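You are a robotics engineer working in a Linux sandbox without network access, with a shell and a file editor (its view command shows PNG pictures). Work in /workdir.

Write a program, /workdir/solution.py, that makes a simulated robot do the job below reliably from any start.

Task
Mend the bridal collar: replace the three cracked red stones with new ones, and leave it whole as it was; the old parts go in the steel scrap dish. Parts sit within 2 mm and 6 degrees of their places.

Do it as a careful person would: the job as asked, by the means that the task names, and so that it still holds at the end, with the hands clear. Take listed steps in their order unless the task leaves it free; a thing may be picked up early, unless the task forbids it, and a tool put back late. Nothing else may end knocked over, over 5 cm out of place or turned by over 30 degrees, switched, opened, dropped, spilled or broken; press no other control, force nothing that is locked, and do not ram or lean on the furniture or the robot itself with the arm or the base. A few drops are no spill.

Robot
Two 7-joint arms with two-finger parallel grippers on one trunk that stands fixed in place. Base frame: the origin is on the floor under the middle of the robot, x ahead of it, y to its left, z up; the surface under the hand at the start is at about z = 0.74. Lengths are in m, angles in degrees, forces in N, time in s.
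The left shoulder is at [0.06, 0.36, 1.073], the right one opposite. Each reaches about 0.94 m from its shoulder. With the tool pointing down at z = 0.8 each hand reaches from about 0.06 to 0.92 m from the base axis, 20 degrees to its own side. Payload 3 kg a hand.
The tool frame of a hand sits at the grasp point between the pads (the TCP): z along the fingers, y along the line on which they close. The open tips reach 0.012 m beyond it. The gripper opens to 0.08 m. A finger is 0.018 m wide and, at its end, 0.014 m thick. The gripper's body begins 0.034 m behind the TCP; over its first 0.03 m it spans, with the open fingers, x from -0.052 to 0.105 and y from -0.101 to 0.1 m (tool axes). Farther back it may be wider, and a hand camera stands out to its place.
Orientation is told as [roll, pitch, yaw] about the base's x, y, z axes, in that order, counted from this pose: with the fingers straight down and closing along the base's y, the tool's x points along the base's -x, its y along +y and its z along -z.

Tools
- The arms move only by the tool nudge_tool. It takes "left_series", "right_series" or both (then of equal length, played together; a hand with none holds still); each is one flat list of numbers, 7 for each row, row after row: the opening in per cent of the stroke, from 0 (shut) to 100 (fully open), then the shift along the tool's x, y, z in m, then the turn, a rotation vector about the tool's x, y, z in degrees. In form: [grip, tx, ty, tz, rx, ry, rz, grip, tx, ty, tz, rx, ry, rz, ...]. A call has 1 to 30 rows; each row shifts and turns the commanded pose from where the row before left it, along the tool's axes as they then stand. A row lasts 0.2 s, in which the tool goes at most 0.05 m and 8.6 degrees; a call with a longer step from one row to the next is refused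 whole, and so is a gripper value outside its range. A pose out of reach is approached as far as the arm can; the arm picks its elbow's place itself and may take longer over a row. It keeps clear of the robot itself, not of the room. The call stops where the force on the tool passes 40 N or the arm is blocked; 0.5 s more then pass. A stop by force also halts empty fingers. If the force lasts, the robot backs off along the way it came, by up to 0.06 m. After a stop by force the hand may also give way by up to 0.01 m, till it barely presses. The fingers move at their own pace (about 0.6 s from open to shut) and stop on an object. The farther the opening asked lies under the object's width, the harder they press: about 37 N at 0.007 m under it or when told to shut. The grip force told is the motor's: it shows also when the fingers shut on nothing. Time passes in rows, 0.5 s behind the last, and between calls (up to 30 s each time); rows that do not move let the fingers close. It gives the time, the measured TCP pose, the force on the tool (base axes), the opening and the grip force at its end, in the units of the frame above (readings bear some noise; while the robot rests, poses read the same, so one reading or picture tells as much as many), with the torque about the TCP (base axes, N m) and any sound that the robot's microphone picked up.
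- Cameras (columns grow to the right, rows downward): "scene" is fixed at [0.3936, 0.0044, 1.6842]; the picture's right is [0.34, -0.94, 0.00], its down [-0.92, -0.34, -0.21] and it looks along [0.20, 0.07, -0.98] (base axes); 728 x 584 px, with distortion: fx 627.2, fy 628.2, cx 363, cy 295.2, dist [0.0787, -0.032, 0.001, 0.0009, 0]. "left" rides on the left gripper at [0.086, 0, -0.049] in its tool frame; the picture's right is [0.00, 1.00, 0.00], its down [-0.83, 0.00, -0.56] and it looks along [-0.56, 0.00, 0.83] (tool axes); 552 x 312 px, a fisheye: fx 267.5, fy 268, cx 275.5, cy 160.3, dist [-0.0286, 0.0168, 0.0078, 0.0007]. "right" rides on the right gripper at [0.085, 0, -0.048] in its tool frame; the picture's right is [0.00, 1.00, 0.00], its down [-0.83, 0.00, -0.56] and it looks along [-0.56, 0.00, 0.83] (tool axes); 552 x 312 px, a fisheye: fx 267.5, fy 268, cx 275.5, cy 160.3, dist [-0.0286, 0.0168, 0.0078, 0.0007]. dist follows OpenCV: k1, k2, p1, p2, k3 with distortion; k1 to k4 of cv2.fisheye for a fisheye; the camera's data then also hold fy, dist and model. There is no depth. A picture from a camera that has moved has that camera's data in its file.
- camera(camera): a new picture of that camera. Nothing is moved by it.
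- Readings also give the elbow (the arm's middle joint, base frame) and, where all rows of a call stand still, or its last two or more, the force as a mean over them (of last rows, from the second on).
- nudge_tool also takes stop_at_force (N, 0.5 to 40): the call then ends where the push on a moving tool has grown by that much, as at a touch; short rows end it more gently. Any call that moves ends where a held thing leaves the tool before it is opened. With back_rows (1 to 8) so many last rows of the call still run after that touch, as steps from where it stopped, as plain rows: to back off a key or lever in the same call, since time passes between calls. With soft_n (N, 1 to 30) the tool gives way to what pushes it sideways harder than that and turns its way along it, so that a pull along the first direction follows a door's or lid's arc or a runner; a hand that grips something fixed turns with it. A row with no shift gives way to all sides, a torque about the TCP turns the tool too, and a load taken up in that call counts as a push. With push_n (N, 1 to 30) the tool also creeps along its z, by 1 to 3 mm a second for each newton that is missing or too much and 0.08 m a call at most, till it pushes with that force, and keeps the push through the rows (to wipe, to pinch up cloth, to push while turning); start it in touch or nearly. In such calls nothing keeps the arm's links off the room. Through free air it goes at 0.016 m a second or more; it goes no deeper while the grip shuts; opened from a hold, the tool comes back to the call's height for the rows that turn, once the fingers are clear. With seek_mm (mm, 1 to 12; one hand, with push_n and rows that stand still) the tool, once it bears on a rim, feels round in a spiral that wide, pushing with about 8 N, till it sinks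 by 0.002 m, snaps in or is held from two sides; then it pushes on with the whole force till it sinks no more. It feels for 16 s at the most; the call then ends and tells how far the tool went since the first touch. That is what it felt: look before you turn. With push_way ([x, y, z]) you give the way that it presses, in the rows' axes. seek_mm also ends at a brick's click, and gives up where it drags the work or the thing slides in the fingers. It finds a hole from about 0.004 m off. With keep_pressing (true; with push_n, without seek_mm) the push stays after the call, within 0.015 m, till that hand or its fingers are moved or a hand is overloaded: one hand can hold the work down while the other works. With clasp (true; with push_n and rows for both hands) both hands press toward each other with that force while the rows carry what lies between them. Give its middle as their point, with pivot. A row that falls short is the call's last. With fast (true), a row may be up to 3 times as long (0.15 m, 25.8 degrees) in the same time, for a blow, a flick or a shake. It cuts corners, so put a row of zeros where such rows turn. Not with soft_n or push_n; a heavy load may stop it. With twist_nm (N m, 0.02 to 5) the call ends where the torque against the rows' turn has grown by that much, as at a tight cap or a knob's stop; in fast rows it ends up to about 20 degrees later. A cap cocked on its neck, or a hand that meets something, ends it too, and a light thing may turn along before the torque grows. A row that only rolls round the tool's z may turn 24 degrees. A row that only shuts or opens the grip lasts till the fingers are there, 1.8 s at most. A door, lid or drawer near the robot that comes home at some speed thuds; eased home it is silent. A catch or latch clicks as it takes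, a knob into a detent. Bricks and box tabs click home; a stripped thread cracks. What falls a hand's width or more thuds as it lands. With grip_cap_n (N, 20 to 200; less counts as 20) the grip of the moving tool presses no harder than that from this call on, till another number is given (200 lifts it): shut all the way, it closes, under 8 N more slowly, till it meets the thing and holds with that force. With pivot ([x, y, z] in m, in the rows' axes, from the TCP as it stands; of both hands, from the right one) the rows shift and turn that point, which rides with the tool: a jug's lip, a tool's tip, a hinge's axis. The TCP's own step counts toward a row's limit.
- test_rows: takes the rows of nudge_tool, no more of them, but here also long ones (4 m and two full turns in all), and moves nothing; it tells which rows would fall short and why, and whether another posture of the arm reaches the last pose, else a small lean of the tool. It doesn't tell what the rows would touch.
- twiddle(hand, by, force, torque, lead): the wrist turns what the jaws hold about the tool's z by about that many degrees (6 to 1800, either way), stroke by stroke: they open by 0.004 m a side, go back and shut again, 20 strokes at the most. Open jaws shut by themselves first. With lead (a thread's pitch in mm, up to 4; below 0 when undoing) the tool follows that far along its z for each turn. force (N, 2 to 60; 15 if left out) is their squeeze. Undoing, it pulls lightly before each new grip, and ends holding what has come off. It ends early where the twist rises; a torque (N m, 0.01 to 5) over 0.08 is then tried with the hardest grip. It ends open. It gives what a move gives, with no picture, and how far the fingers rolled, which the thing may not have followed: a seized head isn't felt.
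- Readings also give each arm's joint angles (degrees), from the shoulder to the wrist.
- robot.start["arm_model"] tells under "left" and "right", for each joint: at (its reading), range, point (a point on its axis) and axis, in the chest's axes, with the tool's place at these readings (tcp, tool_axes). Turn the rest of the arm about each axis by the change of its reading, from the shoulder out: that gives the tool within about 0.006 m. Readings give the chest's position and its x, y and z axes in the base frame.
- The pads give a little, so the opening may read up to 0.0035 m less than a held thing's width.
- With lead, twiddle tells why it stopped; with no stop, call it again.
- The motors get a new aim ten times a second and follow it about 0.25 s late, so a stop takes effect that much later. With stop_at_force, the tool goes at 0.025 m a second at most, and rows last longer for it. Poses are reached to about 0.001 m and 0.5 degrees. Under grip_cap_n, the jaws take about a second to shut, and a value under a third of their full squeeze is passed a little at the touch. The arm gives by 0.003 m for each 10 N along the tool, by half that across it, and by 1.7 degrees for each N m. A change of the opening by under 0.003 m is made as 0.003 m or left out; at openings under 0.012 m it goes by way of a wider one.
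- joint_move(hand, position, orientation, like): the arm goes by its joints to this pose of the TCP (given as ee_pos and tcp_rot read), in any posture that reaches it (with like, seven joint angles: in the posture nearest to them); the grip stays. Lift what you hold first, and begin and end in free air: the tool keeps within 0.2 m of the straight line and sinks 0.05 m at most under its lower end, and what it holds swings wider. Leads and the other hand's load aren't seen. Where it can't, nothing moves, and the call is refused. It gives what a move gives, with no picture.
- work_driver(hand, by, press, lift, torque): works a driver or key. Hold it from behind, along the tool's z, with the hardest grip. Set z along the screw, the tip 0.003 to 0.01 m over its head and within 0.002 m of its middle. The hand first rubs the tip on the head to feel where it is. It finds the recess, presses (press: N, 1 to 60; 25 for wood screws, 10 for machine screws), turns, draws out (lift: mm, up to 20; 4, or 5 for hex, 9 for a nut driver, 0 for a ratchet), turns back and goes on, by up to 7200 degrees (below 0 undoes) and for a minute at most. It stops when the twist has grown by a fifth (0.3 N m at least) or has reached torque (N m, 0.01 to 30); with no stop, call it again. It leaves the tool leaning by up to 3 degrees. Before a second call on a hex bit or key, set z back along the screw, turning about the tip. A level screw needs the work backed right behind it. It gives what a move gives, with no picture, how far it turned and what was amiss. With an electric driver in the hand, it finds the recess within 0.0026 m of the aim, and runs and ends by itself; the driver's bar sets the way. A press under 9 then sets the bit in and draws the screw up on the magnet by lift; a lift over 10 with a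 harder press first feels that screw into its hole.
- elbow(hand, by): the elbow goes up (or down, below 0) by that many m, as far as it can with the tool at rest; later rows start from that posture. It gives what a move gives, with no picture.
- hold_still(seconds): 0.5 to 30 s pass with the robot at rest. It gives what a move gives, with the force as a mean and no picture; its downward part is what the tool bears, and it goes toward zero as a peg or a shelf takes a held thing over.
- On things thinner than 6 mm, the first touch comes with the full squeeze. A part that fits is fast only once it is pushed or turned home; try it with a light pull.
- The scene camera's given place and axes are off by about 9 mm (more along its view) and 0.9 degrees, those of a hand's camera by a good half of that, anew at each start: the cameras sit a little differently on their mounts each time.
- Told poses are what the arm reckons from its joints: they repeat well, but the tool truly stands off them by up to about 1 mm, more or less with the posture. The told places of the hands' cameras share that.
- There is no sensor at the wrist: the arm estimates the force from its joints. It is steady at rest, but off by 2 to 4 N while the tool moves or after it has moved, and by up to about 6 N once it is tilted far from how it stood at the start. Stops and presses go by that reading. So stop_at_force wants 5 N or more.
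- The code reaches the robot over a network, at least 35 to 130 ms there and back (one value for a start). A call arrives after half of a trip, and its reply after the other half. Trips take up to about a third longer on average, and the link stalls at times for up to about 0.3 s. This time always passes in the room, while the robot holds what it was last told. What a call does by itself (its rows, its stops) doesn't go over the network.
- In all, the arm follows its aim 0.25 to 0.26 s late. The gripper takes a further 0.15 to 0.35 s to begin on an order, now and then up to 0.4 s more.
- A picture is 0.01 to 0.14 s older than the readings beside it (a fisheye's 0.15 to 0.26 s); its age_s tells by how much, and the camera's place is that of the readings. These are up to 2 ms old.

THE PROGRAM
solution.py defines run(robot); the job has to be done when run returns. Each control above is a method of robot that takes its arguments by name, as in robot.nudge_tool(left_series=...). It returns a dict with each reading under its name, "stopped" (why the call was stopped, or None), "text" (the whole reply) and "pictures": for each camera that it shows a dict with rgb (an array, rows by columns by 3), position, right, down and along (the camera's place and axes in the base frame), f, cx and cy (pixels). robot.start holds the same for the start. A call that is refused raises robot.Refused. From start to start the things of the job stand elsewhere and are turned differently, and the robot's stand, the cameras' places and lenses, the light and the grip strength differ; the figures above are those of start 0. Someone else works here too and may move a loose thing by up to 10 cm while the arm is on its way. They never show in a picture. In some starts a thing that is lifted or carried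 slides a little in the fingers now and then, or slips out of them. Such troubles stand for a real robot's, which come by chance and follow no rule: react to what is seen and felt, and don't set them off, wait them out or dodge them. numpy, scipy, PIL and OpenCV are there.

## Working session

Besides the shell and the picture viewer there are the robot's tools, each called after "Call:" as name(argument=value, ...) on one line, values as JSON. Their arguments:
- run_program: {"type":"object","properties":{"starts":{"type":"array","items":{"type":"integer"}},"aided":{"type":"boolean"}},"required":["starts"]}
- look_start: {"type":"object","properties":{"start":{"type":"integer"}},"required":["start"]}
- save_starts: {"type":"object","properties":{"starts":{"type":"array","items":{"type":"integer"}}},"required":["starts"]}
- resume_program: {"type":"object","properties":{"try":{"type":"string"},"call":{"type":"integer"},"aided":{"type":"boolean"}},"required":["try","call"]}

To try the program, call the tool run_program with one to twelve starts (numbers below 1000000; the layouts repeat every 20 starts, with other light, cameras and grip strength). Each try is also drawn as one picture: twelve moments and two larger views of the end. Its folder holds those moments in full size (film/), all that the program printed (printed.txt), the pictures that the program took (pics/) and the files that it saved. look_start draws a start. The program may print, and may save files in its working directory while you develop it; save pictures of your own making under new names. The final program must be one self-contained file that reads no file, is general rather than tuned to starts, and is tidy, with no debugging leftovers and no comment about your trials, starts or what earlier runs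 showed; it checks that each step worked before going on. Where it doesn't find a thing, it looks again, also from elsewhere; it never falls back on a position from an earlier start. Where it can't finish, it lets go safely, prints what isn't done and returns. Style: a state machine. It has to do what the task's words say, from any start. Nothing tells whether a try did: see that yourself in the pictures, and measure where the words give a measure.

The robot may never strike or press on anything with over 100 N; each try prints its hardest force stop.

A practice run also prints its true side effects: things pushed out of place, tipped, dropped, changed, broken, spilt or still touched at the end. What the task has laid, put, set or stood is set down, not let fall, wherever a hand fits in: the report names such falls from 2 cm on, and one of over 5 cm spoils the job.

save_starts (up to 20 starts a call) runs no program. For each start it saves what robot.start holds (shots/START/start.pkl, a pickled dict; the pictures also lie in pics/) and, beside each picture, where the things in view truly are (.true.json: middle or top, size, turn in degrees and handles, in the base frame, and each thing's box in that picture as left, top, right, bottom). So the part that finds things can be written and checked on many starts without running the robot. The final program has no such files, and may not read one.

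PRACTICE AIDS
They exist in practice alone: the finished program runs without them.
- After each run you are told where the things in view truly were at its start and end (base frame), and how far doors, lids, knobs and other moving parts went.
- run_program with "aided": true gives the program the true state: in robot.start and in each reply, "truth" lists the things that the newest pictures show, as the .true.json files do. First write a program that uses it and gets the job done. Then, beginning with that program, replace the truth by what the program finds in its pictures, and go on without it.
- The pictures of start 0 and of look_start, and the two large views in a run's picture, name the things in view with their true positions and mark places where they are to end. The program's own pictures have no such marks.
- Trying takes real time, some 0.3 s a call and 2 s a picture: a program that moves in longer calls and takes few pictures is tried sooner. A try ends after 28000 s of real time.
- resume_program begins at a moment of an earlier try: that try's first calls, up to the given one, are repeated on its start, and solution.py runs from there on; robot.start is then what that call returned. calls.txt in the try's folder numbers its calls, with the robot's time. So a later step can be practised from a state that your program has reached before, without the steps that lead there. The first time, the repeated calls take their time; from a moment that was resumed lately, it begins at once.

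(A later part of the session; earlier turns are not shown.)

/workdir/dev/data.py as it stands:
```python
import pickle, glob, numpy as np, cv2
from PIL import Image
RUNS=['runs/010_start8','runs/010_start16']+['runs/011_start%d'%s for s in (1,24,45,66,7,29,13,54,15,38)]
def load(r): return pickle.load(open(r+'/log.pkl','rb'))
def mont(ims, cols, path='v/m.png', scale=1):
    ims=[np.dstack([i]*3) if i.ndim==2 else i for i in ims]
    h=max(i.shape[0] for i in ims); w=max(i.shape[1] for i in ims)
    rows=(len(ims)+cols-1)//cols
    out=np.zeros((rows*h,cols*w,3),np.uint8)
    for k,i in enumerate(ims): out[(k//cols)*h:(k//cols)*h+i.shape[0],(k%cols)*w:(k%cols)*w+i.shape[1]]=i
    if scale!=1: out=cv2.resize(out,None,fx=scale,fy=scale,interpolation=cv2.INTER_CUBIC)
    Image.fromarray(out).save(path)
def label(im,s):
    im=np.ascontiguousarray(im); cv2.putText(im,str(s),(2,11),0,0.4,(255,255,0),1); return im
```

```bash
cd /workdir; ls; ls src dev; cat src/a_base.py
```

```text
dev
pics
runs
shots
solution.py
src
start0
v
dev:
c1.py
c2.py
cal.pkl
cams.pkl
col.pkl
data.py
e1.py
e2.py
e3.py
e4.py
e5.py
e6.py
e7.py
e8.py
lib0.py
mont.py
obs.pkl
stones.pkl
t1.py
t10.py
t11.py
t12.py
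t13.py
t2.py
t3.py
t4.py
t5.py
t6.py
t7.py
t8.py
t9.py
truthslots.pkl
v1.py
v2.py
vis.py

src:
a_base.py
b_vision.py
"""Mend the bridal collar: pull the cracked red stones, scrap them, and click new ones in.

All seeing is done with the hand cameras, which are first calibrated on the collar itself.
Lengths are in m, angles in rad unless named in degrees, and places in the base frame.
"""
from dataclasses import dataclass, replace
from itertools import product

import cv2
import numpy as np
from scipy.optimize import least_squares, minimize
from scipy.spatial.transform import Rotation

HANDS = ("left", "right")
SIDE = {"left": 1, "right": -1}
UP = np.array([0.0, 0.0, 1.0])
DOWNWARD = np.diag([-1.0, 1.0, -1.0])       # tool axes at roll = pitch = yaw = 0
SHOULDER = {hand: np.array([0.06, 0.36 * SIDE[hand], 1.073]) for hand in HANDS}
STROKE = 0.08
AJAR = 0.026                                # the opening with which the fingers go round a stone
TIP = 0.0123                                # the fingertips end this far beyond the TCP

TABLE = 0.74
BOARD = TABLE + 0.009
SEATED = BOARD + 0.0105                     # height of the middle of a stone in its seat
HOVER = BOARD + 0.042                       # height at which a stone is carried, clear of everything
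HALF = 0.008                                # from a stone's middle to its top, and to its peg's end
RING, PITCH = 0.088, np.radians(22)         # the collar's seats lie on this arc
PATTERN = "RWRGRGRWR"                       # red, white and green stones along it
RED_SLOTS = [slot for slot, colour in enumerate(PATTERN) if colour == "R"]
CRACKED = 3
# Pairs of circles (radius, height over the stone's middle) that span gem, collet and peg.
STONE = np.array([[7.4, 4.4], [6.1, 7.8], [8.1, -4.8], [9.4, 3.7], [2.1, -4.8], [2.1, -8.6]]) / 1000


class Setback(Exception):
    """A step has failed in a way that a fresh look may mend."""


def unit(v):
    return v / np.linalg.norm(v, axis=-1, keepdims=True)


def norm(v):
    return np.linalg.norm(v, axis=-1)


def turn(vector):
    return Rotation.from_rotvec(vector).as_matrix()


def heading(angle):
    return np.stack([np.cos(angle), np.sin(angle), np.zeros_like(angle)], -1)


def at_height(point, z):
    return np.array([point[0], point[1], z])


def wrap(angle):
    return (angle + np.pi) % (2 * np.pi) - np.pi


def across(axis):
    """Two unit vectors square to the axis and to each other."""
    first = unit(np.cross(axis, UP if abs(axis[2]) < 0.9 else [1.0, 0.0, 0.0]))
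    return np.array([first, np.cross(axis, first)])


def circle(count):
    return heading(np.arange(count) * 2 * np.pi / count)[:, :2]


def grid(*ranges):
    return np.stack(np.meshgrid(*ranges, indexing="ij"), -1)


def attitude(yaw, lean=(0.0, 0.0)):
    """Tool axes: pointing down and turned by the yaw, then the wrist leaned over that way."""
    return turn([-lean[1], lean[0], 0.0]) @ turn(UP * yaw) @ DOWNWARD


def pitched(yaw, pitch):
    """Tool axes pitched about the closing line; a pitch over zero raises the camera."""
    return attitude(yaw, pitch * heading(yaw))


def ramp(x, low, high):
    return np.clip((x - low) / (high - low), 0, 1)


def disc(radius):
    return cv2.getStructuringElement(cv2.MORPH_ELLIPSE, (2 * int(radius) + 1,) * 2)


# ---------------------------------------------------------------- things

@dataclass
class Collar:
    pose: np.ndarray = None     # x, y of the arc's centre, and the bearing of the middle seat
    top = BOARD + 0.003
    radius = RING + 0.017

    def outward(self, slot):
        return heading(self.pose[2] + (np.asarray(slot) - 4) * PITCH)

    def seat(self, slot):
        """Where the middle of a stone is when it sits in this slot."""
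        return at_height(self.pose, SEATED) + RING * self.outward(slot)

    def distance(self, points):
        """Level distance from the band, below zero over it."""
        offset = points[..., :2] - self.pose[:2]
        past = abs(wrap(np.arctan2(offset[..., 1], offset[..., 0]) - self.pose[2])) - 4.45 * PITCH
        return np.maximum(abs(norm(offset) - RING) - 0.017, past * RING)


@dataclass
class Box:
    half: tuple                 # half lengths of the sides
    top: float
    pose: np.ndarray = None     # x, y, yaw

    @property
    def radius(self):
        return np.hypot(*self.half)

    def axes(self):
        return turn(UP * self.pose[2])[:2, :2]

    def local(self, points):
        return (points[..., :2] - self.pose[:2]) @ self.axes()

    def place(self, local, z):
        flat = self.pose[:2] + np.asarray(local) @ self.axes().T
        return np.concatenate([flat, np.broadcast_to(z, flat.shape[:-1])[..., None]], -1)

    def distance(self, points):
        """Level distance from the outline, below zero inside it."""
        over = abs(self.local(points)) - self.half
        return norm(np.maximum(over, 0)) + np.minimum(over.max(-1), 0)


@dataclass(eq=False)
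class Stone:
    middle: np.ndarray
    axis: np.ndarray = None     # from the peg to the gem; None until seen from close by
    kind: str = "unknown"       # "new", "cracked", "other", or "unknown" while its gem is hidden

    def tilt(self):
        """In degrees: 0 on its peg, 180 on its gem."""
        return np.degrees(np.arccos(np.clip(self.axis[2], -1, 1)))

    def rest_height(self):
        """How high its middle is over a flat top when it touches that, tilted as it is."""
        rims = np.array([[0.004, HALF], [0.009, 0.0037], [0.0083, -0.0045], [0.0022, -HALF]])
        return (rims[:, 0] * norm(self.axis[:2]) - rims[:, 1] * self.axis[2]).max()


@dataclass
class Camera:
    """How a camera sits on its hand, and the gains that take out its colour cast."""
    lens: np.ndarray
    axes: np.ndarray            # right, down and along as columns, in the tool frame
    gains: np.ndarray

    def moved(self, change):
        return Camera(self.lens + change[:3], self.axes @ turn(change[3:6]), self.gains)
```

```bash
cd /workdir; cat src/b_vision.py
```

```text
# ---------------------------------------------------------------- seeing

class View:
    """A picture of a hand camera with its geometry and its colour measures."""

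    def __init__(self, picture, camera, tcp, tool, gap):
        self.tcp, self.tool = tcp, tool
        self.at, self.axes = tcp + tool @ camera.lens, tool @ camera.axes
        self.focal = np.array([picture["f"], picture["fy"]])
        self.centre = np.array([picture["cx"], picture["cy"]])
        self.angles = np.linspace(0, 1.45, 300)
        self.bent = self.angles * np.polyval([*picture["dist"][::-1], 1], self.angles ** 2)
        self.rgb = cv2.GaussianBlur((picture["rgb"] * camera.gains).astype(np.float32), (0, 0), 0.6)
        r, g, b = cv2.split(self.rgb)
        self.red = (r - 1.7 * g + 0.7 * b) / (r + 12)
        self.green = (g - r) / (g + 12)
        self.gold = (g - b) / (g + 8)
        self.warm = ramp((r - b) / (r + 8), 0.1, 0.3)       # wood or gold
        self.clear = cv2.erode((self.rgb.max(2) > 4).astype(np.uint8), disc(2))
        finger = grid([-0.012, 0.012], [-0.002, 0.016], [TIP, -0.03]).reshape(-1, 3)
        link = grid([-0.015, 0.015], [0.0, 0.035], [-0.03]).reshape(-1, 3)
        for side in (-1, 1):
            corners = (np.vstack([finger, link]) + [0, gap / 2, 0]) * [1, side, 1]
            cv2.fillConvexPoly(self.clear, cv2.convexHull(self.pixel(tcp + corners @ tool.T).astype(np.int32)), 0)

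    def pixel(self, points):
        local = (points - self.at) @ self.axes
        radius = norm(local[..., :2]) + 1e-12
        bent = np.interp(np.arctan2(radius, local[..., 2]), self.angles, self.bent, right=9)
        return self.centre + self.focal * local[..., :2] * (bent / radius)[..., None]

    def ray(self, pixels):
        """Unit rays in the camera's own axes."""
        flat = (pixels - self.centre) / self.focal
        bent = norm(flat) + 1e-12
        angle = np.interp(bent, self.bent, self.angles)
        return np.concatenate([flat * (np.sin(angle) / bent)[..., None], np.cos(angle)[..., None]], -1)

    def sample(self, points, *images):
        """The images' values where a grid of points shows, and whether it shows at all."""
        where = self.pixel(points).astype(np.float32)
        seen = cv2.remap(self.clear, where, None, cv2.INTER_NEAREST) > 0
        return [cv2.remap(image, where, None, cv2.INTER_LINEAR) for image in images] + [seen]

    def shows(self, point, margin=0.011):
        return self.sample((point + margin * circle(8) @ across(unit(point - self.at)))[None])[0].all()


def blobs(view, measure, level):
    """Convex patches where a colour measure is high: the ray to the middle of each, and its angular radius."""
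    mask = (cv2.resize(measure, None, fx=2, fy=2) > level).astype(np.uint8)
    mask = cv2.morphologyEx(cv2.morphologyEx(mask, cv2.MORPH_OPEN, np.ones((3, 3))), cv2.MORPH_CLOSE, disc(3))
    for contour in cv2.findContours(mask, cv2.RETR_EXTERNAL, cv2.CHAIN_APPROX_SIMPLE)[0]:
        outline = (cv2.convexHull(contour)[:, 0] - 0.5) / 2
        if cv2.contourArea(outline.astype(np.float32)) < 12:
            continue
        rays = view.ray(outline)
        middle = unit(rays.mean(0))
        rays /= (rays @ middle)[:, None]
        after = np.roll(rays, -1, 0)
        areas = abs(np.cross(rays - middle, after - middle) @ middle) / 2
        yield unit(areas @ (rays + after + middle)), np.sqrt(areas.sum() / np.pi)


def gem_rise(slant):
    """How high over a stone's middle the centre of its gem seems to be, seen at this slant."""
    return np.interp(np.degrees(slant), [20, 35, 50, 65], [0.0042, 0.0047, 0.0052, 0.0055])


@dataclass
class Gem:
    colour: str
    ray: np.ndarray             # in the camera's own axes
    place: np.ndarray           # of its stone's middle, if that sits in the collar
    error: float                # how far off that may be


def find_gems(view):
    """Red and green patches of the size that a gem in the collar would have."""
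    gems = []
    for colour, measure, level in (("R", view.red, 0.27), ("G", view.green, 0.2)):
        for ray, size in blobs(view, measure, level):
            way = view.axes @ ray
            slant = np.arccos(-way[2])
            if slant > 1.25:
                continue
            distance = (SEATED + gem_rise(slant) - view.at[2]) / way[2]
            place = view.at + distance * way
            share = size * distance / (0.0072 * np.cos(0.85 * slant) ** 0.45)
            if 0.62 < share < 1.25 and view.shows(place, 0.008):
                error = (0.0001 + 0.0012 * distance + 0.003 * max(0.9 - share, 0)) / np.cos(slant)
                gems.append(Gem(colour, ray, at_height(place, SEATED), error))
    return gems


def match_gems(collar, gems, within):
    """Pairs of slot and gem that agree in colour and place."""
    pairs = []
    for slot, (colour, seat) in enumerate(zip(PATTERN, collar.seat(range(9)))):
        near = [gem for gem in gems if gem.colour == colour and norm(gem.place - seat) < within + 3 * gem.error]
        if near:
            pairs.append((slot, min(near, key=lambda gem: norm(gem.place - seat))))
    return pairs


def fit_collar(collar, gems, limits=(0.012, 0.005, 0.002)):
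    """The collar's pose refined on the gems about it, and the pairs that bear it out."""
    prior = collar.pose

    def misfit(pose):
        seats = Collar(pose).seat([slot for slot, _ in pairs])
        off = [(seat - gem.place)[:2] / gem.error for seat, (_, gem) in zip(seats, pairs)]
        return np.r_[np.ravel(off), (pose - prior) / [0.01, 0.01, 0.05]]

    for limit in limits:
        pairs = match_gems(collar, gems, limit)
        if len(pairs) < 2:
            return collar, []
        collar = Collar(least_squares(misfit, collar.pose, loss="soft_l1", x_scale=[0.001, 0.001, 0.01]).x)
    return collar, pairs


def snap_collar(rough, gems, turns=(0,)):
    """Like fit_collar, from a pose that may be 3 cm off, and turned by any of these degrees."""
    trials = [rough]
    for turned in (Collar(rough.pose + [0, 0, np.radians(by)]) for by in turns):
        for slot, gem in match_gems(turned, gems, 0.03):
            trials.append(Collar(turned.pose + gem.place - turned.seat(slot)))
    best = max(trials, key=lambda trial: sum(0.02 - norm(gem.place - trial.seat(slot)) for slot, gem in match_gems(trial, gems, 0.012)))
    return fit_collar(best, gems, (0.012, 0.012))


def calibrate(camera, views, collar):
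    """The camera, set on its hand so that all its views of the collar agree, and the collar as they show it."""
    seen = [(i, slot, gem.ray) for i, view in enumerate(views) for slot, gem in snap_collar(collar, find_gems(view))[1]]
    if len(seen) < 3.5 * len(views):
        raise Setback("too few gems were seen to calibrate a camera")
    index, slots, rays = map(np.array, zip(*seen))
    tcps, tools = np.array([view.tcp for view in views])[index], np.array([view.tool for view in views])[index]

    def misfit(p):
        trial, play = camera.moved(p), p[9:].reshape(-1, 3)     # each posture has a small error of its own
        ways = np.einsum("nij,nj->ni", tools @ trial.axes, rays)
        to_gem = Collar(p[6:9]).seat(slots) + gem_rise(np.arccos(-ways[:, 2]))[:, None] * UP
        to_gem -= tcps + tools @ trial.lens + play[index]
        off = np.cross(to_gem, ways) / (0.0001 + 0.001 * norm(to_gem))[:, None]
        return np.r_[p[:3] / 0.006, p[3:6] / 0.009, p[9:] / 0.0004, off.ravel()]

    start = np.r_[np.zeros(6), collar.pose, np.zeros(3 * len(views))]
    fit = least_squares(misfit, start, loss="soft_l1", f_scale=1.5, x_scale=0.001)
    if np.percentile(abs(fit.fun), 85) > 2.5 or abs(fit.x[9:]).max() > 0.003:
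        raise Setback("the views of the collar don't agree")
    return camera.moved(fit.x), Collar(fit.x[6:9])


FACE = grid(*[np.linspace(-0.0075, 0.0075, 41)] * 2)
FACE_MIDDLE = norm(FACE) < 0.005


def gem_faces(views, stone):
    """The face of a stone's gem as the best few of the views show it."""
    top = stone.middle + 0.0068 * stone.axis
    good = [view for view in views if unit(view.at - top) @ stone.axis > 0.55 and view.shows(top, 0.007)]
    good.sort(key=lambda view: norm(view.at - top) / (unit(view.at - top) @ stone.axis))
    return [view.sample(top + FACE @ across(stone.axis), view.rgb)[0] for view in good[:3]]


def crack_share(faces):
    """The share of a gem that thin pale lines cover; glints pass from view to view, cracks stay."""
    lines = [cv2.morphologyEx(face[..., 1] / (face[..., 0] + 5), cv2.MORPH_TOPHAT, disc(5)) for face in faces]
    return np.percentile([(line[FACE_MIDDLE] > 0.1).mean() for line in lines], 35) if faces else 0.0


def kind_of(views, stone):
    faces = gem_faces(views, stone)
    if not faces:
        return "unknown"
    pixels = np.vstack([face[FACE_MIDDLE] for face in faces])
    r, g, b = pixels[np.argsort(pixels[:, 1] / (pixels[:, 0] + 5))[:len(pixels) // 3]].mean(0)
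    if r - 1.7 * g + 0.7 * b < 0.35 * r or b - g > 0.19 * (r - g):
        return "other"
    return "cracked" if crack_share(faces) > 0.17 else "new"


def stone_maps(view, points, step):
    """Over a grid of points: how much is gem, how much is stone of any part, and where each can be told."""
    red, gold, seen = view.sample(points, view.red, view.gold)
    fine, wide = disc(max(0.0012 / step, 1)), disc(0.012 / step)
    gem = ramp(cv2.morphologyEx(red, cv2.MORPH_CLOSE, fine), 0.12, 0.42)
    rich = cv2.morphologyEx(np.maximum(gold, 0.7 * gem - 0.1), cv2.MORPH_CLOSE, fine)
    lowest = cv2.erode(np.where(seen, cv2.GaussianBlur(rich, (0, 0), 0.001 / step), np.float32(1)), wide)
    ground = cv2.dilate(np.where(seen, lowest, np.float32(-1)), wide)
    body = np.maximum(ramp((rich - ground) / np.maximum(0.55 - ground, 0.1), 0.2, 0.75), gem)
    return gem * seen, body * seen, seen, ramp(ground, 0.52, 0.42) * seen


def spot_stones(view, collar, filled, middle, radius):
    """Places within a square about the middle where something like a loose stone shows, likeliest first."""
    step = 0.0015
    span = np.arange(-radius - 0.03, radius + 0.03, step)
    points = grid(middle[0] + span, middle[1] + span, [BOARD + 0.005])[:, :, 0]
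    gem, body, seen, _ = stone_maps(view, points, step)
    ways = unit(points - view.at)
    foot, waist, crown = (view.at + ways * ((z - view.at[2]) / ways[..., 2:]) for z in (BOARD, SEATED, SEATED + 0.005))
    body = np.where((collar.distance(foot) < 0.001) | (collar.distance(waist) < -0.005), gem, body)
    for seat in collar.seat(filled):
        body[norm((crown - seat)[..., :2]) < 0.012] = 0
    reach = norm(grid(*[np.arange(-13, 14) * step] * 2))
    core, ring = reach < 0.008, (reach > 0.015) & (reach < 0.0195)
    score = cv2.filter2D(body.astype(np.float32), -1, core / core.sum() - ring / ring.sum())
    peaks = (score == cv2.dilate(score, disc(9))) & (score > 0.45) & (ways[..., 2] < -0.4)
    peaks &= (abs(points - middle)[..., :2].max(-1) < radius) & (cv2.erode(seen.astype(np.uint8), disc(6)) > 0)
    return list(points[peaks][np.argsort(-score[peaks])])


class Patch:
    """The part of a view about a stone, against which a model of the stone is held."""
    STEP, WAYS, RIM = 0.0005, circle(24).astype(np.float32), circle(20)

    def __init__(self, view, middle):
        self.at, self.distance = view.at, norm(middle - view.at)
        way = unit(middle - view.at)
        self.axes = np.vstack([across(way), way]).T
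        flat = grid(*[np.arange(-64, 64) * self.STEP] * 2)
        maps = stone_maps(view, middle + flat @ self.axes[:, :2].T, self.STEP)
        self.gem, self.body, self.gem_weight, self.body_weight = (m[32:-32, 32:-32].ravel() for m in maps)
        self.extent = self.WAYS @ flat[32:-32, 32:-32].reshape(-1, 2).T.astype(np.float32)

    def misfit(self, middle, axis, blur):
        rims = middle + STONE[:, 1, None, None] * axis + STONE[:, 0, None, None] * (self.RIM @ across(axis))
        local = (rims - self.at) @ self.axes
        flat = local[..., :2] * self.distance / local[..., 2:]
        extent = (flat.reshape(3, -1, 2) @ self.WAYS.T).max(1).astype(np.float32)
        gem, collet, peg = ramp((self.extent - extent[..., None]).max(1), blur, -blur)
        body, side = np.maximum(gem, collet), (self.at - middle) @ axis
        if side < 0:
            gem, body = gem * (1 - collet), body * (1 - peg)
        return np.r_[(gem - self.gem) * self.gem_weight, 0.7 * (body - self.body) * self.body_weight]


def settle(patches, middle, axis, blur, rounds, shifts=np.eye(3), tilting=False):
    """Move the model stone along the given ways towards what the patches show: misfit, middle and axis."""
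    count = len(shifts) + 2 * tilting

    def moved(step):
        swing = step[-2:] @ across(axis) / HALF if tilting else 0
        return middle + step[:len(shifts)] @ shifts, unit(axis + swing)

    def misfit(step):
        return np.concatenate([patch.misfit(*moved(step), blur) for patch in patches])

    for _ in range(rounds):
        here = misfit(np.zeros(count))
        slopes = np.array([(misfit(step) - here) / 0.0002 for step in np.eye(count) * 0.0002])
        normal = slopes @ slopes.T
        step = -np.linalg.solve(normal + np.eye(count) * (0.001 * np.trace(normal) + 1), slopes @ here)
        middle, axis = moved(step * min(1, 0.003 / (abs(step).max() + 1e-9)))
    return (misfit(np.zeros(count)) ** 2).sum() / (900 * len(patches)), middle, axis


def fit_stone(views, guess):
    """The stone that several views show near the guess, however it lies; None if they show none."""
    guess = settle([Patch(view, guess) for view in views], guess, UP, 0.004, 4)[1]
    patches = [Patch(view, guess) for view in views]
    axes = [UP, -UP] + [np.r_[np.sin(t) * way, np.cos(t)] for t in np.radians([40, 90, 135]) for way in circle(6)]
    rough = sorted((settle(patches, guess, axis, 0.0015, 2, tilting=True) for axis in axes), key=lambda fit: fit[0])
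    fine = [settle(patches, *fit[1:], 0.0008, 8, tilting=True) for fit in rough[:3]]
    cost, middle, axis = min(fine, key=lambda fit: fit[0])
    if cost > 0.24 or not TABLE + 0.003 < middle[2] < BOARD + 0.03 or min(p.body.sum() for p in patches) < 300:
        return None
    if abs(axis[2]) > 0.96:
        _, middle, axis = settle(patches, middle, UP * np.sign(axis[2]), 0.0008, 3)
    return Stone(middle, axis, kind_of(views, Stone(middle, axis)))


def follow_stone(view, stone, shifts, gem_only=False):
    """How far along the given ways one view shows a known stone to be off; None if it doesn't show it."""
    patch = Patch(view, stone.middle)
    if gem_only:
        patch.body_weight = patch.body_weight * 0
    middle = settle([patch], stone.middle, stone.axis, 0.002, 3, shifts)[1]
    cost, middle, _ = settle([patch], middle, stone.axis, 0.0008, 4, shifts)
    if cost > 0.3 or (patch.gem if gem_only else patch.body).sum() < 150 or norm(middle - stone.middle) > 0.006:
        return None
    return middle - stone.middle


def board_colour(view, board):
    floor = board.place(grid(*[np.linspace(-half, half, 40) for half in board.half]), BOARD)
    rgb, warm, seen = view.sample(floor, view.rgb, view.warm)
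    bare = seen & (warm < 0.7)
    if bare.sum() < 20:
        raise Setback("the board isn't in view")
    return np.percentile(rgb[bare], 40, axis=0)


def steeliness(view, board):
    """High where the picture is grey, and lighter than the board."""
    return (ramp(view.rgb.mean(2) / board_colour(view, board).mean(), 1.15, 1.5) * (1 - view.warm)).astype(np.float32)


def locate(shape, views, measures, middle, radius, yaws):
    """Search about the middle for the shape, over which the measures are high; None if it isn't there."""
    step = 0.004
    span = np.arange(-radius - shape.radius, radius + shape.radius, step)
    points = grid(middle[0] + span, middle[1] + span, [shape.top])[:, :, 0]
    total, weight = 0, 1e-9
    for view, measure in zip(views, measures):
        values, seen = view.sample(points, measure)
        share = seen * unit(view.at - points)[..., 2] ** 6
        total, weight = total + share * (values - 0.5), weight + share
    picture, near = (total / weight).astype(np.float32), abs(points[..., :2] - middle[:2]).max(-1) < radius
    size = int((shape.radius + 0.016) / step)
    cells, best, found = grid(*[np.arange(-size, size + 1) * step] * 2), 0.42, None
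    for yaw in np.radians(yaws):
        distance = replace(shape, pose=np.array([0, 0, yaw])).distance(cells)
        inside, outside = (distance < 0) & (distance > -0.03), (distance > 0) & (distance < 0.016)
        score = near * cv2.filter2D(picture, -1, inside / inside.sum() - outside / outside.sum())
        if score.max() > best:
            best, found = score.max(), replace(shape, pose=np.r_[points.reshape(-1, 3)[score.argmax(), :2], yaw])
    return found


def trim_box(box, views, measures):
    """The box with its edges set on the outline that the views show: far ones at its top, near ones at its foot."""
    along = np.linspace(-0.85, 0.85, 24)[None, :, None]
    normals = np.array([[1, 0], [0, 1], [-1, 0], [0, -1]])[:, None]
    edges = (normals + along * normals[..., ::-1]) * box.half
    scale = np.array([0.001, 0.001, 0.001 / max(box.half)])

    def dullness(step, start, width):
        trial, contrast = replace(box, pose=start + step * scale), 0
        for view, measure in zip(views, measures):
            near = ((trial.local(view.at) - edges) * normals).sum(-1) > 0
            sides = [view.sample(trial.place(edges + d * width * normals, np.where(near, BOARD, box.top)), measure)
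                     for d in (-1, -0.4, 0.4, 1)]
            seen = sides[0][1] & sides[3][1]
            contrast += ((sides[0][0] + sides[1][0] - sides[2][0] - sides[3][0]) * seen).sum()
        return -contrast

    for width in (0.008, 0.002):
        simplex = np.vstack([np.zeros(3), np.eye(3) * width * 600])
        options = {"initial_simplex": simplex, "xatol": 0.1, "fatol": 1}
        step = minimize(dullness, np.zeros(3), (box.pose, width), "Nelder-Mead", options=options).x
        box = replace(box, pose=box.pose + step * scale)
    return box
```

```bash
cd /workdir; cat dev/vis.py dev/t9.py dev/lib0.py
```

```text
import sys,types
from data import *
src=open('src/a_base.py').read()+open('src/b_vision.py').read()
open('/tmp/solv.py','w').write(src); sys.path.insert(0,'/tmp')
from solv import *
def rpy(r): return Rotation.from_euler('xyz',r,degrees=True).as_matrix()@DOWNWARD
def cam0(L,h):
    x=[x for x in L if x['cam']==h][0]; p=x['pic']; R=rpy(x[h+'_tcp_rot'])
    return Camera((p['position']-x[h+'_ee_pos'])@R,Rotation.from_matrix(R.T@np.transpose([p['right'],p['down'],p['along']])).as_matrix(),np.ones(3))
def mk(x,cam):
    h=x['cam']; return View(x['pic'],cam,np.array(x[h+'_ee_pos']),rpy(x[h+'_tcp_rot']),x[h+'_finger_gap'])
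def loadcams(): return {k:Camera(*v) for k,v in pickle.load(open('dev/cams.pkl','rb')).items()}
from vis import *
import time
TS=dict(pickle.load(open('dev/truthslots.pkl','rb'))); CAM={}; ims=[]; COL={}
for r in RUNS:
    L=load(r); t0=time.time()
    cam={h:cam0(L,h) for h in HANDS}
    sv=[mk(x,cam[x['cam']]) for x in L[:2]]
    board=locate(Box((0.122,0.314),BOARD),sv,[1-v.warm for v in sv],np.array([0.62,0.0]),0.3,range(-30,31,3))
    for h,v in zip(HANDS,sv): c=board_colour(v,board); cam[h].gains=c.mean()/c
    sv=[mk(x,cam[x['cam']]) for x in L[:2]]
    col=locate(Collar(),sv,[v.warm for v in sv],board.pose,0.25,range(0,360,5))
    s=f'{r[9:]:8s}'+str((abs(col.seat(range(9))-TS[r])[:,:2].max(0)*1000).round(0))
    print(s,end=''); s=''
    for h in HANDS:
        X=[x for x in L if x['cam']==h and x['tag']=='cal']
        v=mk(X[0],cam[h]); col0=locate(Collar(),[v],[v.warm],col.pose,0.05,range(0,360,5)); s+=str((abs(col0.seat(range(9))-TS[r])[:,:2].max()*1000).round()); col0,prs=snap_collar(col0,find_gems(v),range(-60,61,4)); s+='>%d,%.0f'%(len(prs),abs(col0.seat(range(9))-TS[r])[:,:2].max()*1000)
        cam[h],c=calibrate(cam[h],[mk(x,cam[h]) for x in X],col0); CAM[r,h]=(cam[h].lens,cam[h].axes,cam[h].gains)
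        COL[r,h]=c.pose
        if h=='left': col=c
        vs=[mk(x,cam[h]) for x in X]
        s+=f' {h[0]} '+' '.join('%.2f%s'%(crack_share(gem_faces(vs,Stone(c.seat(k),UP))),kind_of(vs,Stone(c.seat(k),UP))[0]) for k in RED_SLOTS)
    t1=time.time(); sv=[mk(x,cam[x['cam']]) for x in L[:2]]
    board=trim_box(board,sv,[1-v.warm for v in sv])
    m=[v.warm for v in sv]; block=trim_box(locate(Box((0.042,0.058),BOARD+0.012),sv,m,board.pose,0.35,range(-90,90,6)),sv,m)
    m=[steeliness(v,board) for v in sv]; dish=trim_box(locate(Box((0.045,0.055),BOARD+0.018),sv,m,board.pose,0.35,range(-90,90,6)),sv,m)
    t2=time.time()
    sp=[spot_stones(v,col,range(9),np.array([0.62,0.1,0]),0.45) for v in sv]
    d=[t for x in L for t in x.get('truth',[]) if t['name']=='dish'][0]
    print(s,((dish.pose[:2]-d['top'][:2])*1000).round(),'t %.1f %.1f %.1f'%(t1-t0,t2-t1,time.time()-t2))
    xx,yy=np.meshgrid(0.98-np.arange(320)*0.002,0.66-np.arange(560)*0.002,indexing='ij')
    P=np.stack([xx,yy,np.full_like(xx,0.755)],-1)
    I=[v.sample(P,v.rgb) for v in sv]; I=[a*(0.4+0.6*b[...,None]) for a,b in I]
    I=np.clip(np.where((yy>-0.0)[...,None],I[0],I[1]),0,255).astype(np.uint8)
    for b in(board,block,dish): I[abs(b.distance(P))<0.001]=(0,255,255)
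    I[abs(col.distance(P))<0.001]=(0,255,0)
    for k,ps in enumerate(sp):
        for p in ps: cv2.circle(I,(int((0.66-p[1])/0.002),int((0.98-p[0])/0.002)),9+3*k,(255,255*k,255-255*k),1)
    ims.append(label(I,r[9:]))
pickle.dump(CAM,open('dev/cams.pkl','wb')); pickle.dump(COL,open('dev/col.pkl','wb'))
mont(ims,3)
import numpy as np, cv2, pickle, os, sys
from scipy.spatial.transform import Rotation as Rot
R0 = np.diag([-1.,1.,-1.])
def rpy2R(r): return Rot.from_euler('xyz', r, degrees=True).as_matrix() @ R0
def R2rpy(R): return Rot.from_matrix(R @ R0.T).as_euler('xyz', degrees=True)
def ori(yaw=0,pitch=0,roll=0): return rpy2R([roll,pitch,yaw])
def rv(v): return Rot.from_rotvec(np.radians(v)).as_matrix()
class Bot:
    def __init__(s, robot):
        s.r=robot; s.last=robot.start; s.grip={h:100 for h in('left','right')}; s.log=[]; s.quiet=False
        s.cmd={h:s.pose(h) for h in('left','right')}
    def pose(s,h): return np.array(s.last[h+'_ee_pos']), rpy2R(s.last[h+'_tcp_rot'])
    def heard(s): return ' '.join(l[7:] for l in s.last['text'].split('\n') if l.startswith('heard'))
    def show(s,h,tag='',force=False):
        r=s.last
        if s.quiet and not (tag or r['stopped'] or s.heard()): return
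        print(tag,h[0],r['time_s'],r[h+'_ee_pos'],r[h+'_tcp_rot'],'F',r[h+'_wrist_force'],'gap',r[h+'_finger_gap'],r[h+'_grip_force'],r['stopped'] or '', s.heard())
    def move(s,h,p=None,R=None,grip=None,step=0.04,rstep=8,n=None,tag='',rest=0,**kw):
        p0,Ra=s.cmd[h]
        if R is None: R=Ra
        if p is None: p=p0
        if grip is not None: s.grip[h]=grip
        w=Rot.from_matrix(Ra.T@R).as_rotvec(); d=np.array(p)-p0
        if n is None: n=int(max(1,np.ceil(np.linalg.norm(d)/step),np.ceil(np.degrees(np.linalg.norm(w))/rstep)))
        rows=[]
        for i in range(n):
            Ri=Ra@Rot.from_rotvec(w*i/n).as_matrix()
            rows+= [s.grip[h]]+list(Ri.T@d/n)+list(np.degrees(w)/n)
        rows=[float(x) for x in rows+[s.grip[h],0,0,0,0,0,0]*rest]
        s.cmd[h]=(np.array(p,float),R)
        for i in range(0,len(rows),210):
            s.last=s.r.nudge_tool(**{h+'_series':rows[i:i+210]},**kw)
            if s.last['stopped']: s.cmd[h]=s.pose(h); break
        if 'push_n' in kw: s.cmd[h]=s.pose(h)
        s.show(h,tag)
        return s.last
    def by(s,h,d,**kw): return s.move(h,s.cmd[h][0]+np.array(d),**kw)
    def pic(s,cam,tag=''):
        r=s.r.camera(camera=cam)
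        rec={k:v for k,v in s.last.items() if k not in('pictures','arm_model')}
        rec.update({k:v for k,v in r.items() if k!='pictures'})
        rec['pic']={k:r['pictures'][cam][k] for k in r['pictures'][cam]}; rec['cam']=cam; rec['tag']=tag
        s.log.append(rec); return rec
    def save(s): pickle.dump(s.log,open('log.pkl','wb'))
def things(tr,name): return [t for t in tr if t['name']==name]
def ringcentre(col):
    a=np.radians(col['yaw']+90); return np.array(col['centre'])+0.0205*np.array([np.cos(a),np.sin(a),0])
SH={'left':np.array([0.06,0.36,1.073]),'right':np.array([0.06,-0.36,1.073])}
SIDE={'left':1,'right':-1}
CAMP=np.array([0.0855,0,-0.0485]); CAMA=np.array([-0.5617,0,0.8273])
def lean_ori(yaw,lean=(0,0)):
    return rv([-lean[1],lean[0],0])@ori(yaw)
def split(R,h):
    z=-R[:,2]; s=np.hypot(z[0],z[1]); a=np.degrees(np.arctan2(s,z[2]))
    lean=z[:2]/max(s,1e-9)*a
    Q=rv([-lean[1],lean[0],0]).T@R@R0.T
    yaw=np.degrees(np.arctan2(Q[1,0],Q[0,0])); c=-60*SIDE[h]
    return (yaw-c+180)%360-180+c,lean
def reach(h,p,R):
    d=p-0.207*R[:,2]-SH[h]; z=d@R[:,2]; return np.hypot(np.sqrt(d@d-z*z)-0.088,z)
def go(b,h,p,R,grip=None,rest=1,**kw):
    p0,Ra=b.cmd[h]; y0,l0=split(Ra,h); y1,l1=split(R,h)
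    if grip is not None: b.grip[h]=grip
    n=int(max(1,np.ceil(np.linalg.norm(p-p0)/0.04),np.ceil(np.hypot(y1-y0,np.linalg.norm(l1-l0))/7.5)))
    rows=[]; Rp=Ra
    for i in range(1,n+1):
        Ri=lean_ori(y0+(y1-y0)*i/n,l0+(l1-l0)*i/n)
        rows+=[b.grip[h]]+list(Rp.T@(p-p0)/n)+list(np.degrees(Rot.from_matrix(Rp.T@Ri).as_rotvec())); Rp=Ri
    rows=[float(x) for x in rows+[b.grip[h],0,0,0,0,0,0]*rest]
    b.cmd[h]=(np.array(p,float),R)
    for i in range(0,len(rows),210):
        b.last=b.r.nudge_tool(**{h+'_series':rows[i:i+210]},**kw)
        if b.last['stopped']: b.cmd[h]=b.pose(h); break
    b.show(h)
    e=np.linalg.norm(b.pose(h)[0]-p)
    if e>0.004: print('short',h,p,y1,l1,round(e,4)); b.cmd[h]=b.pose(h)
def view(b,h,t,yaw,lean,dist,tag):
    R=lean_ori(yaw,lean); p=np.array(t)-R@(CAMA*dist+CAMP)
    u=SH[h]-p; u[2]=0; u/=np.linalg.norm(u)
    while reach(h,p,R)>0.69: p=p+0.005*u
    go(b,h,p,R); return b.pic(h,tag)
def park(b,h): go(b,h,np.array([0.42,0.40*SIDE[h],1.05]),ori(0))
```

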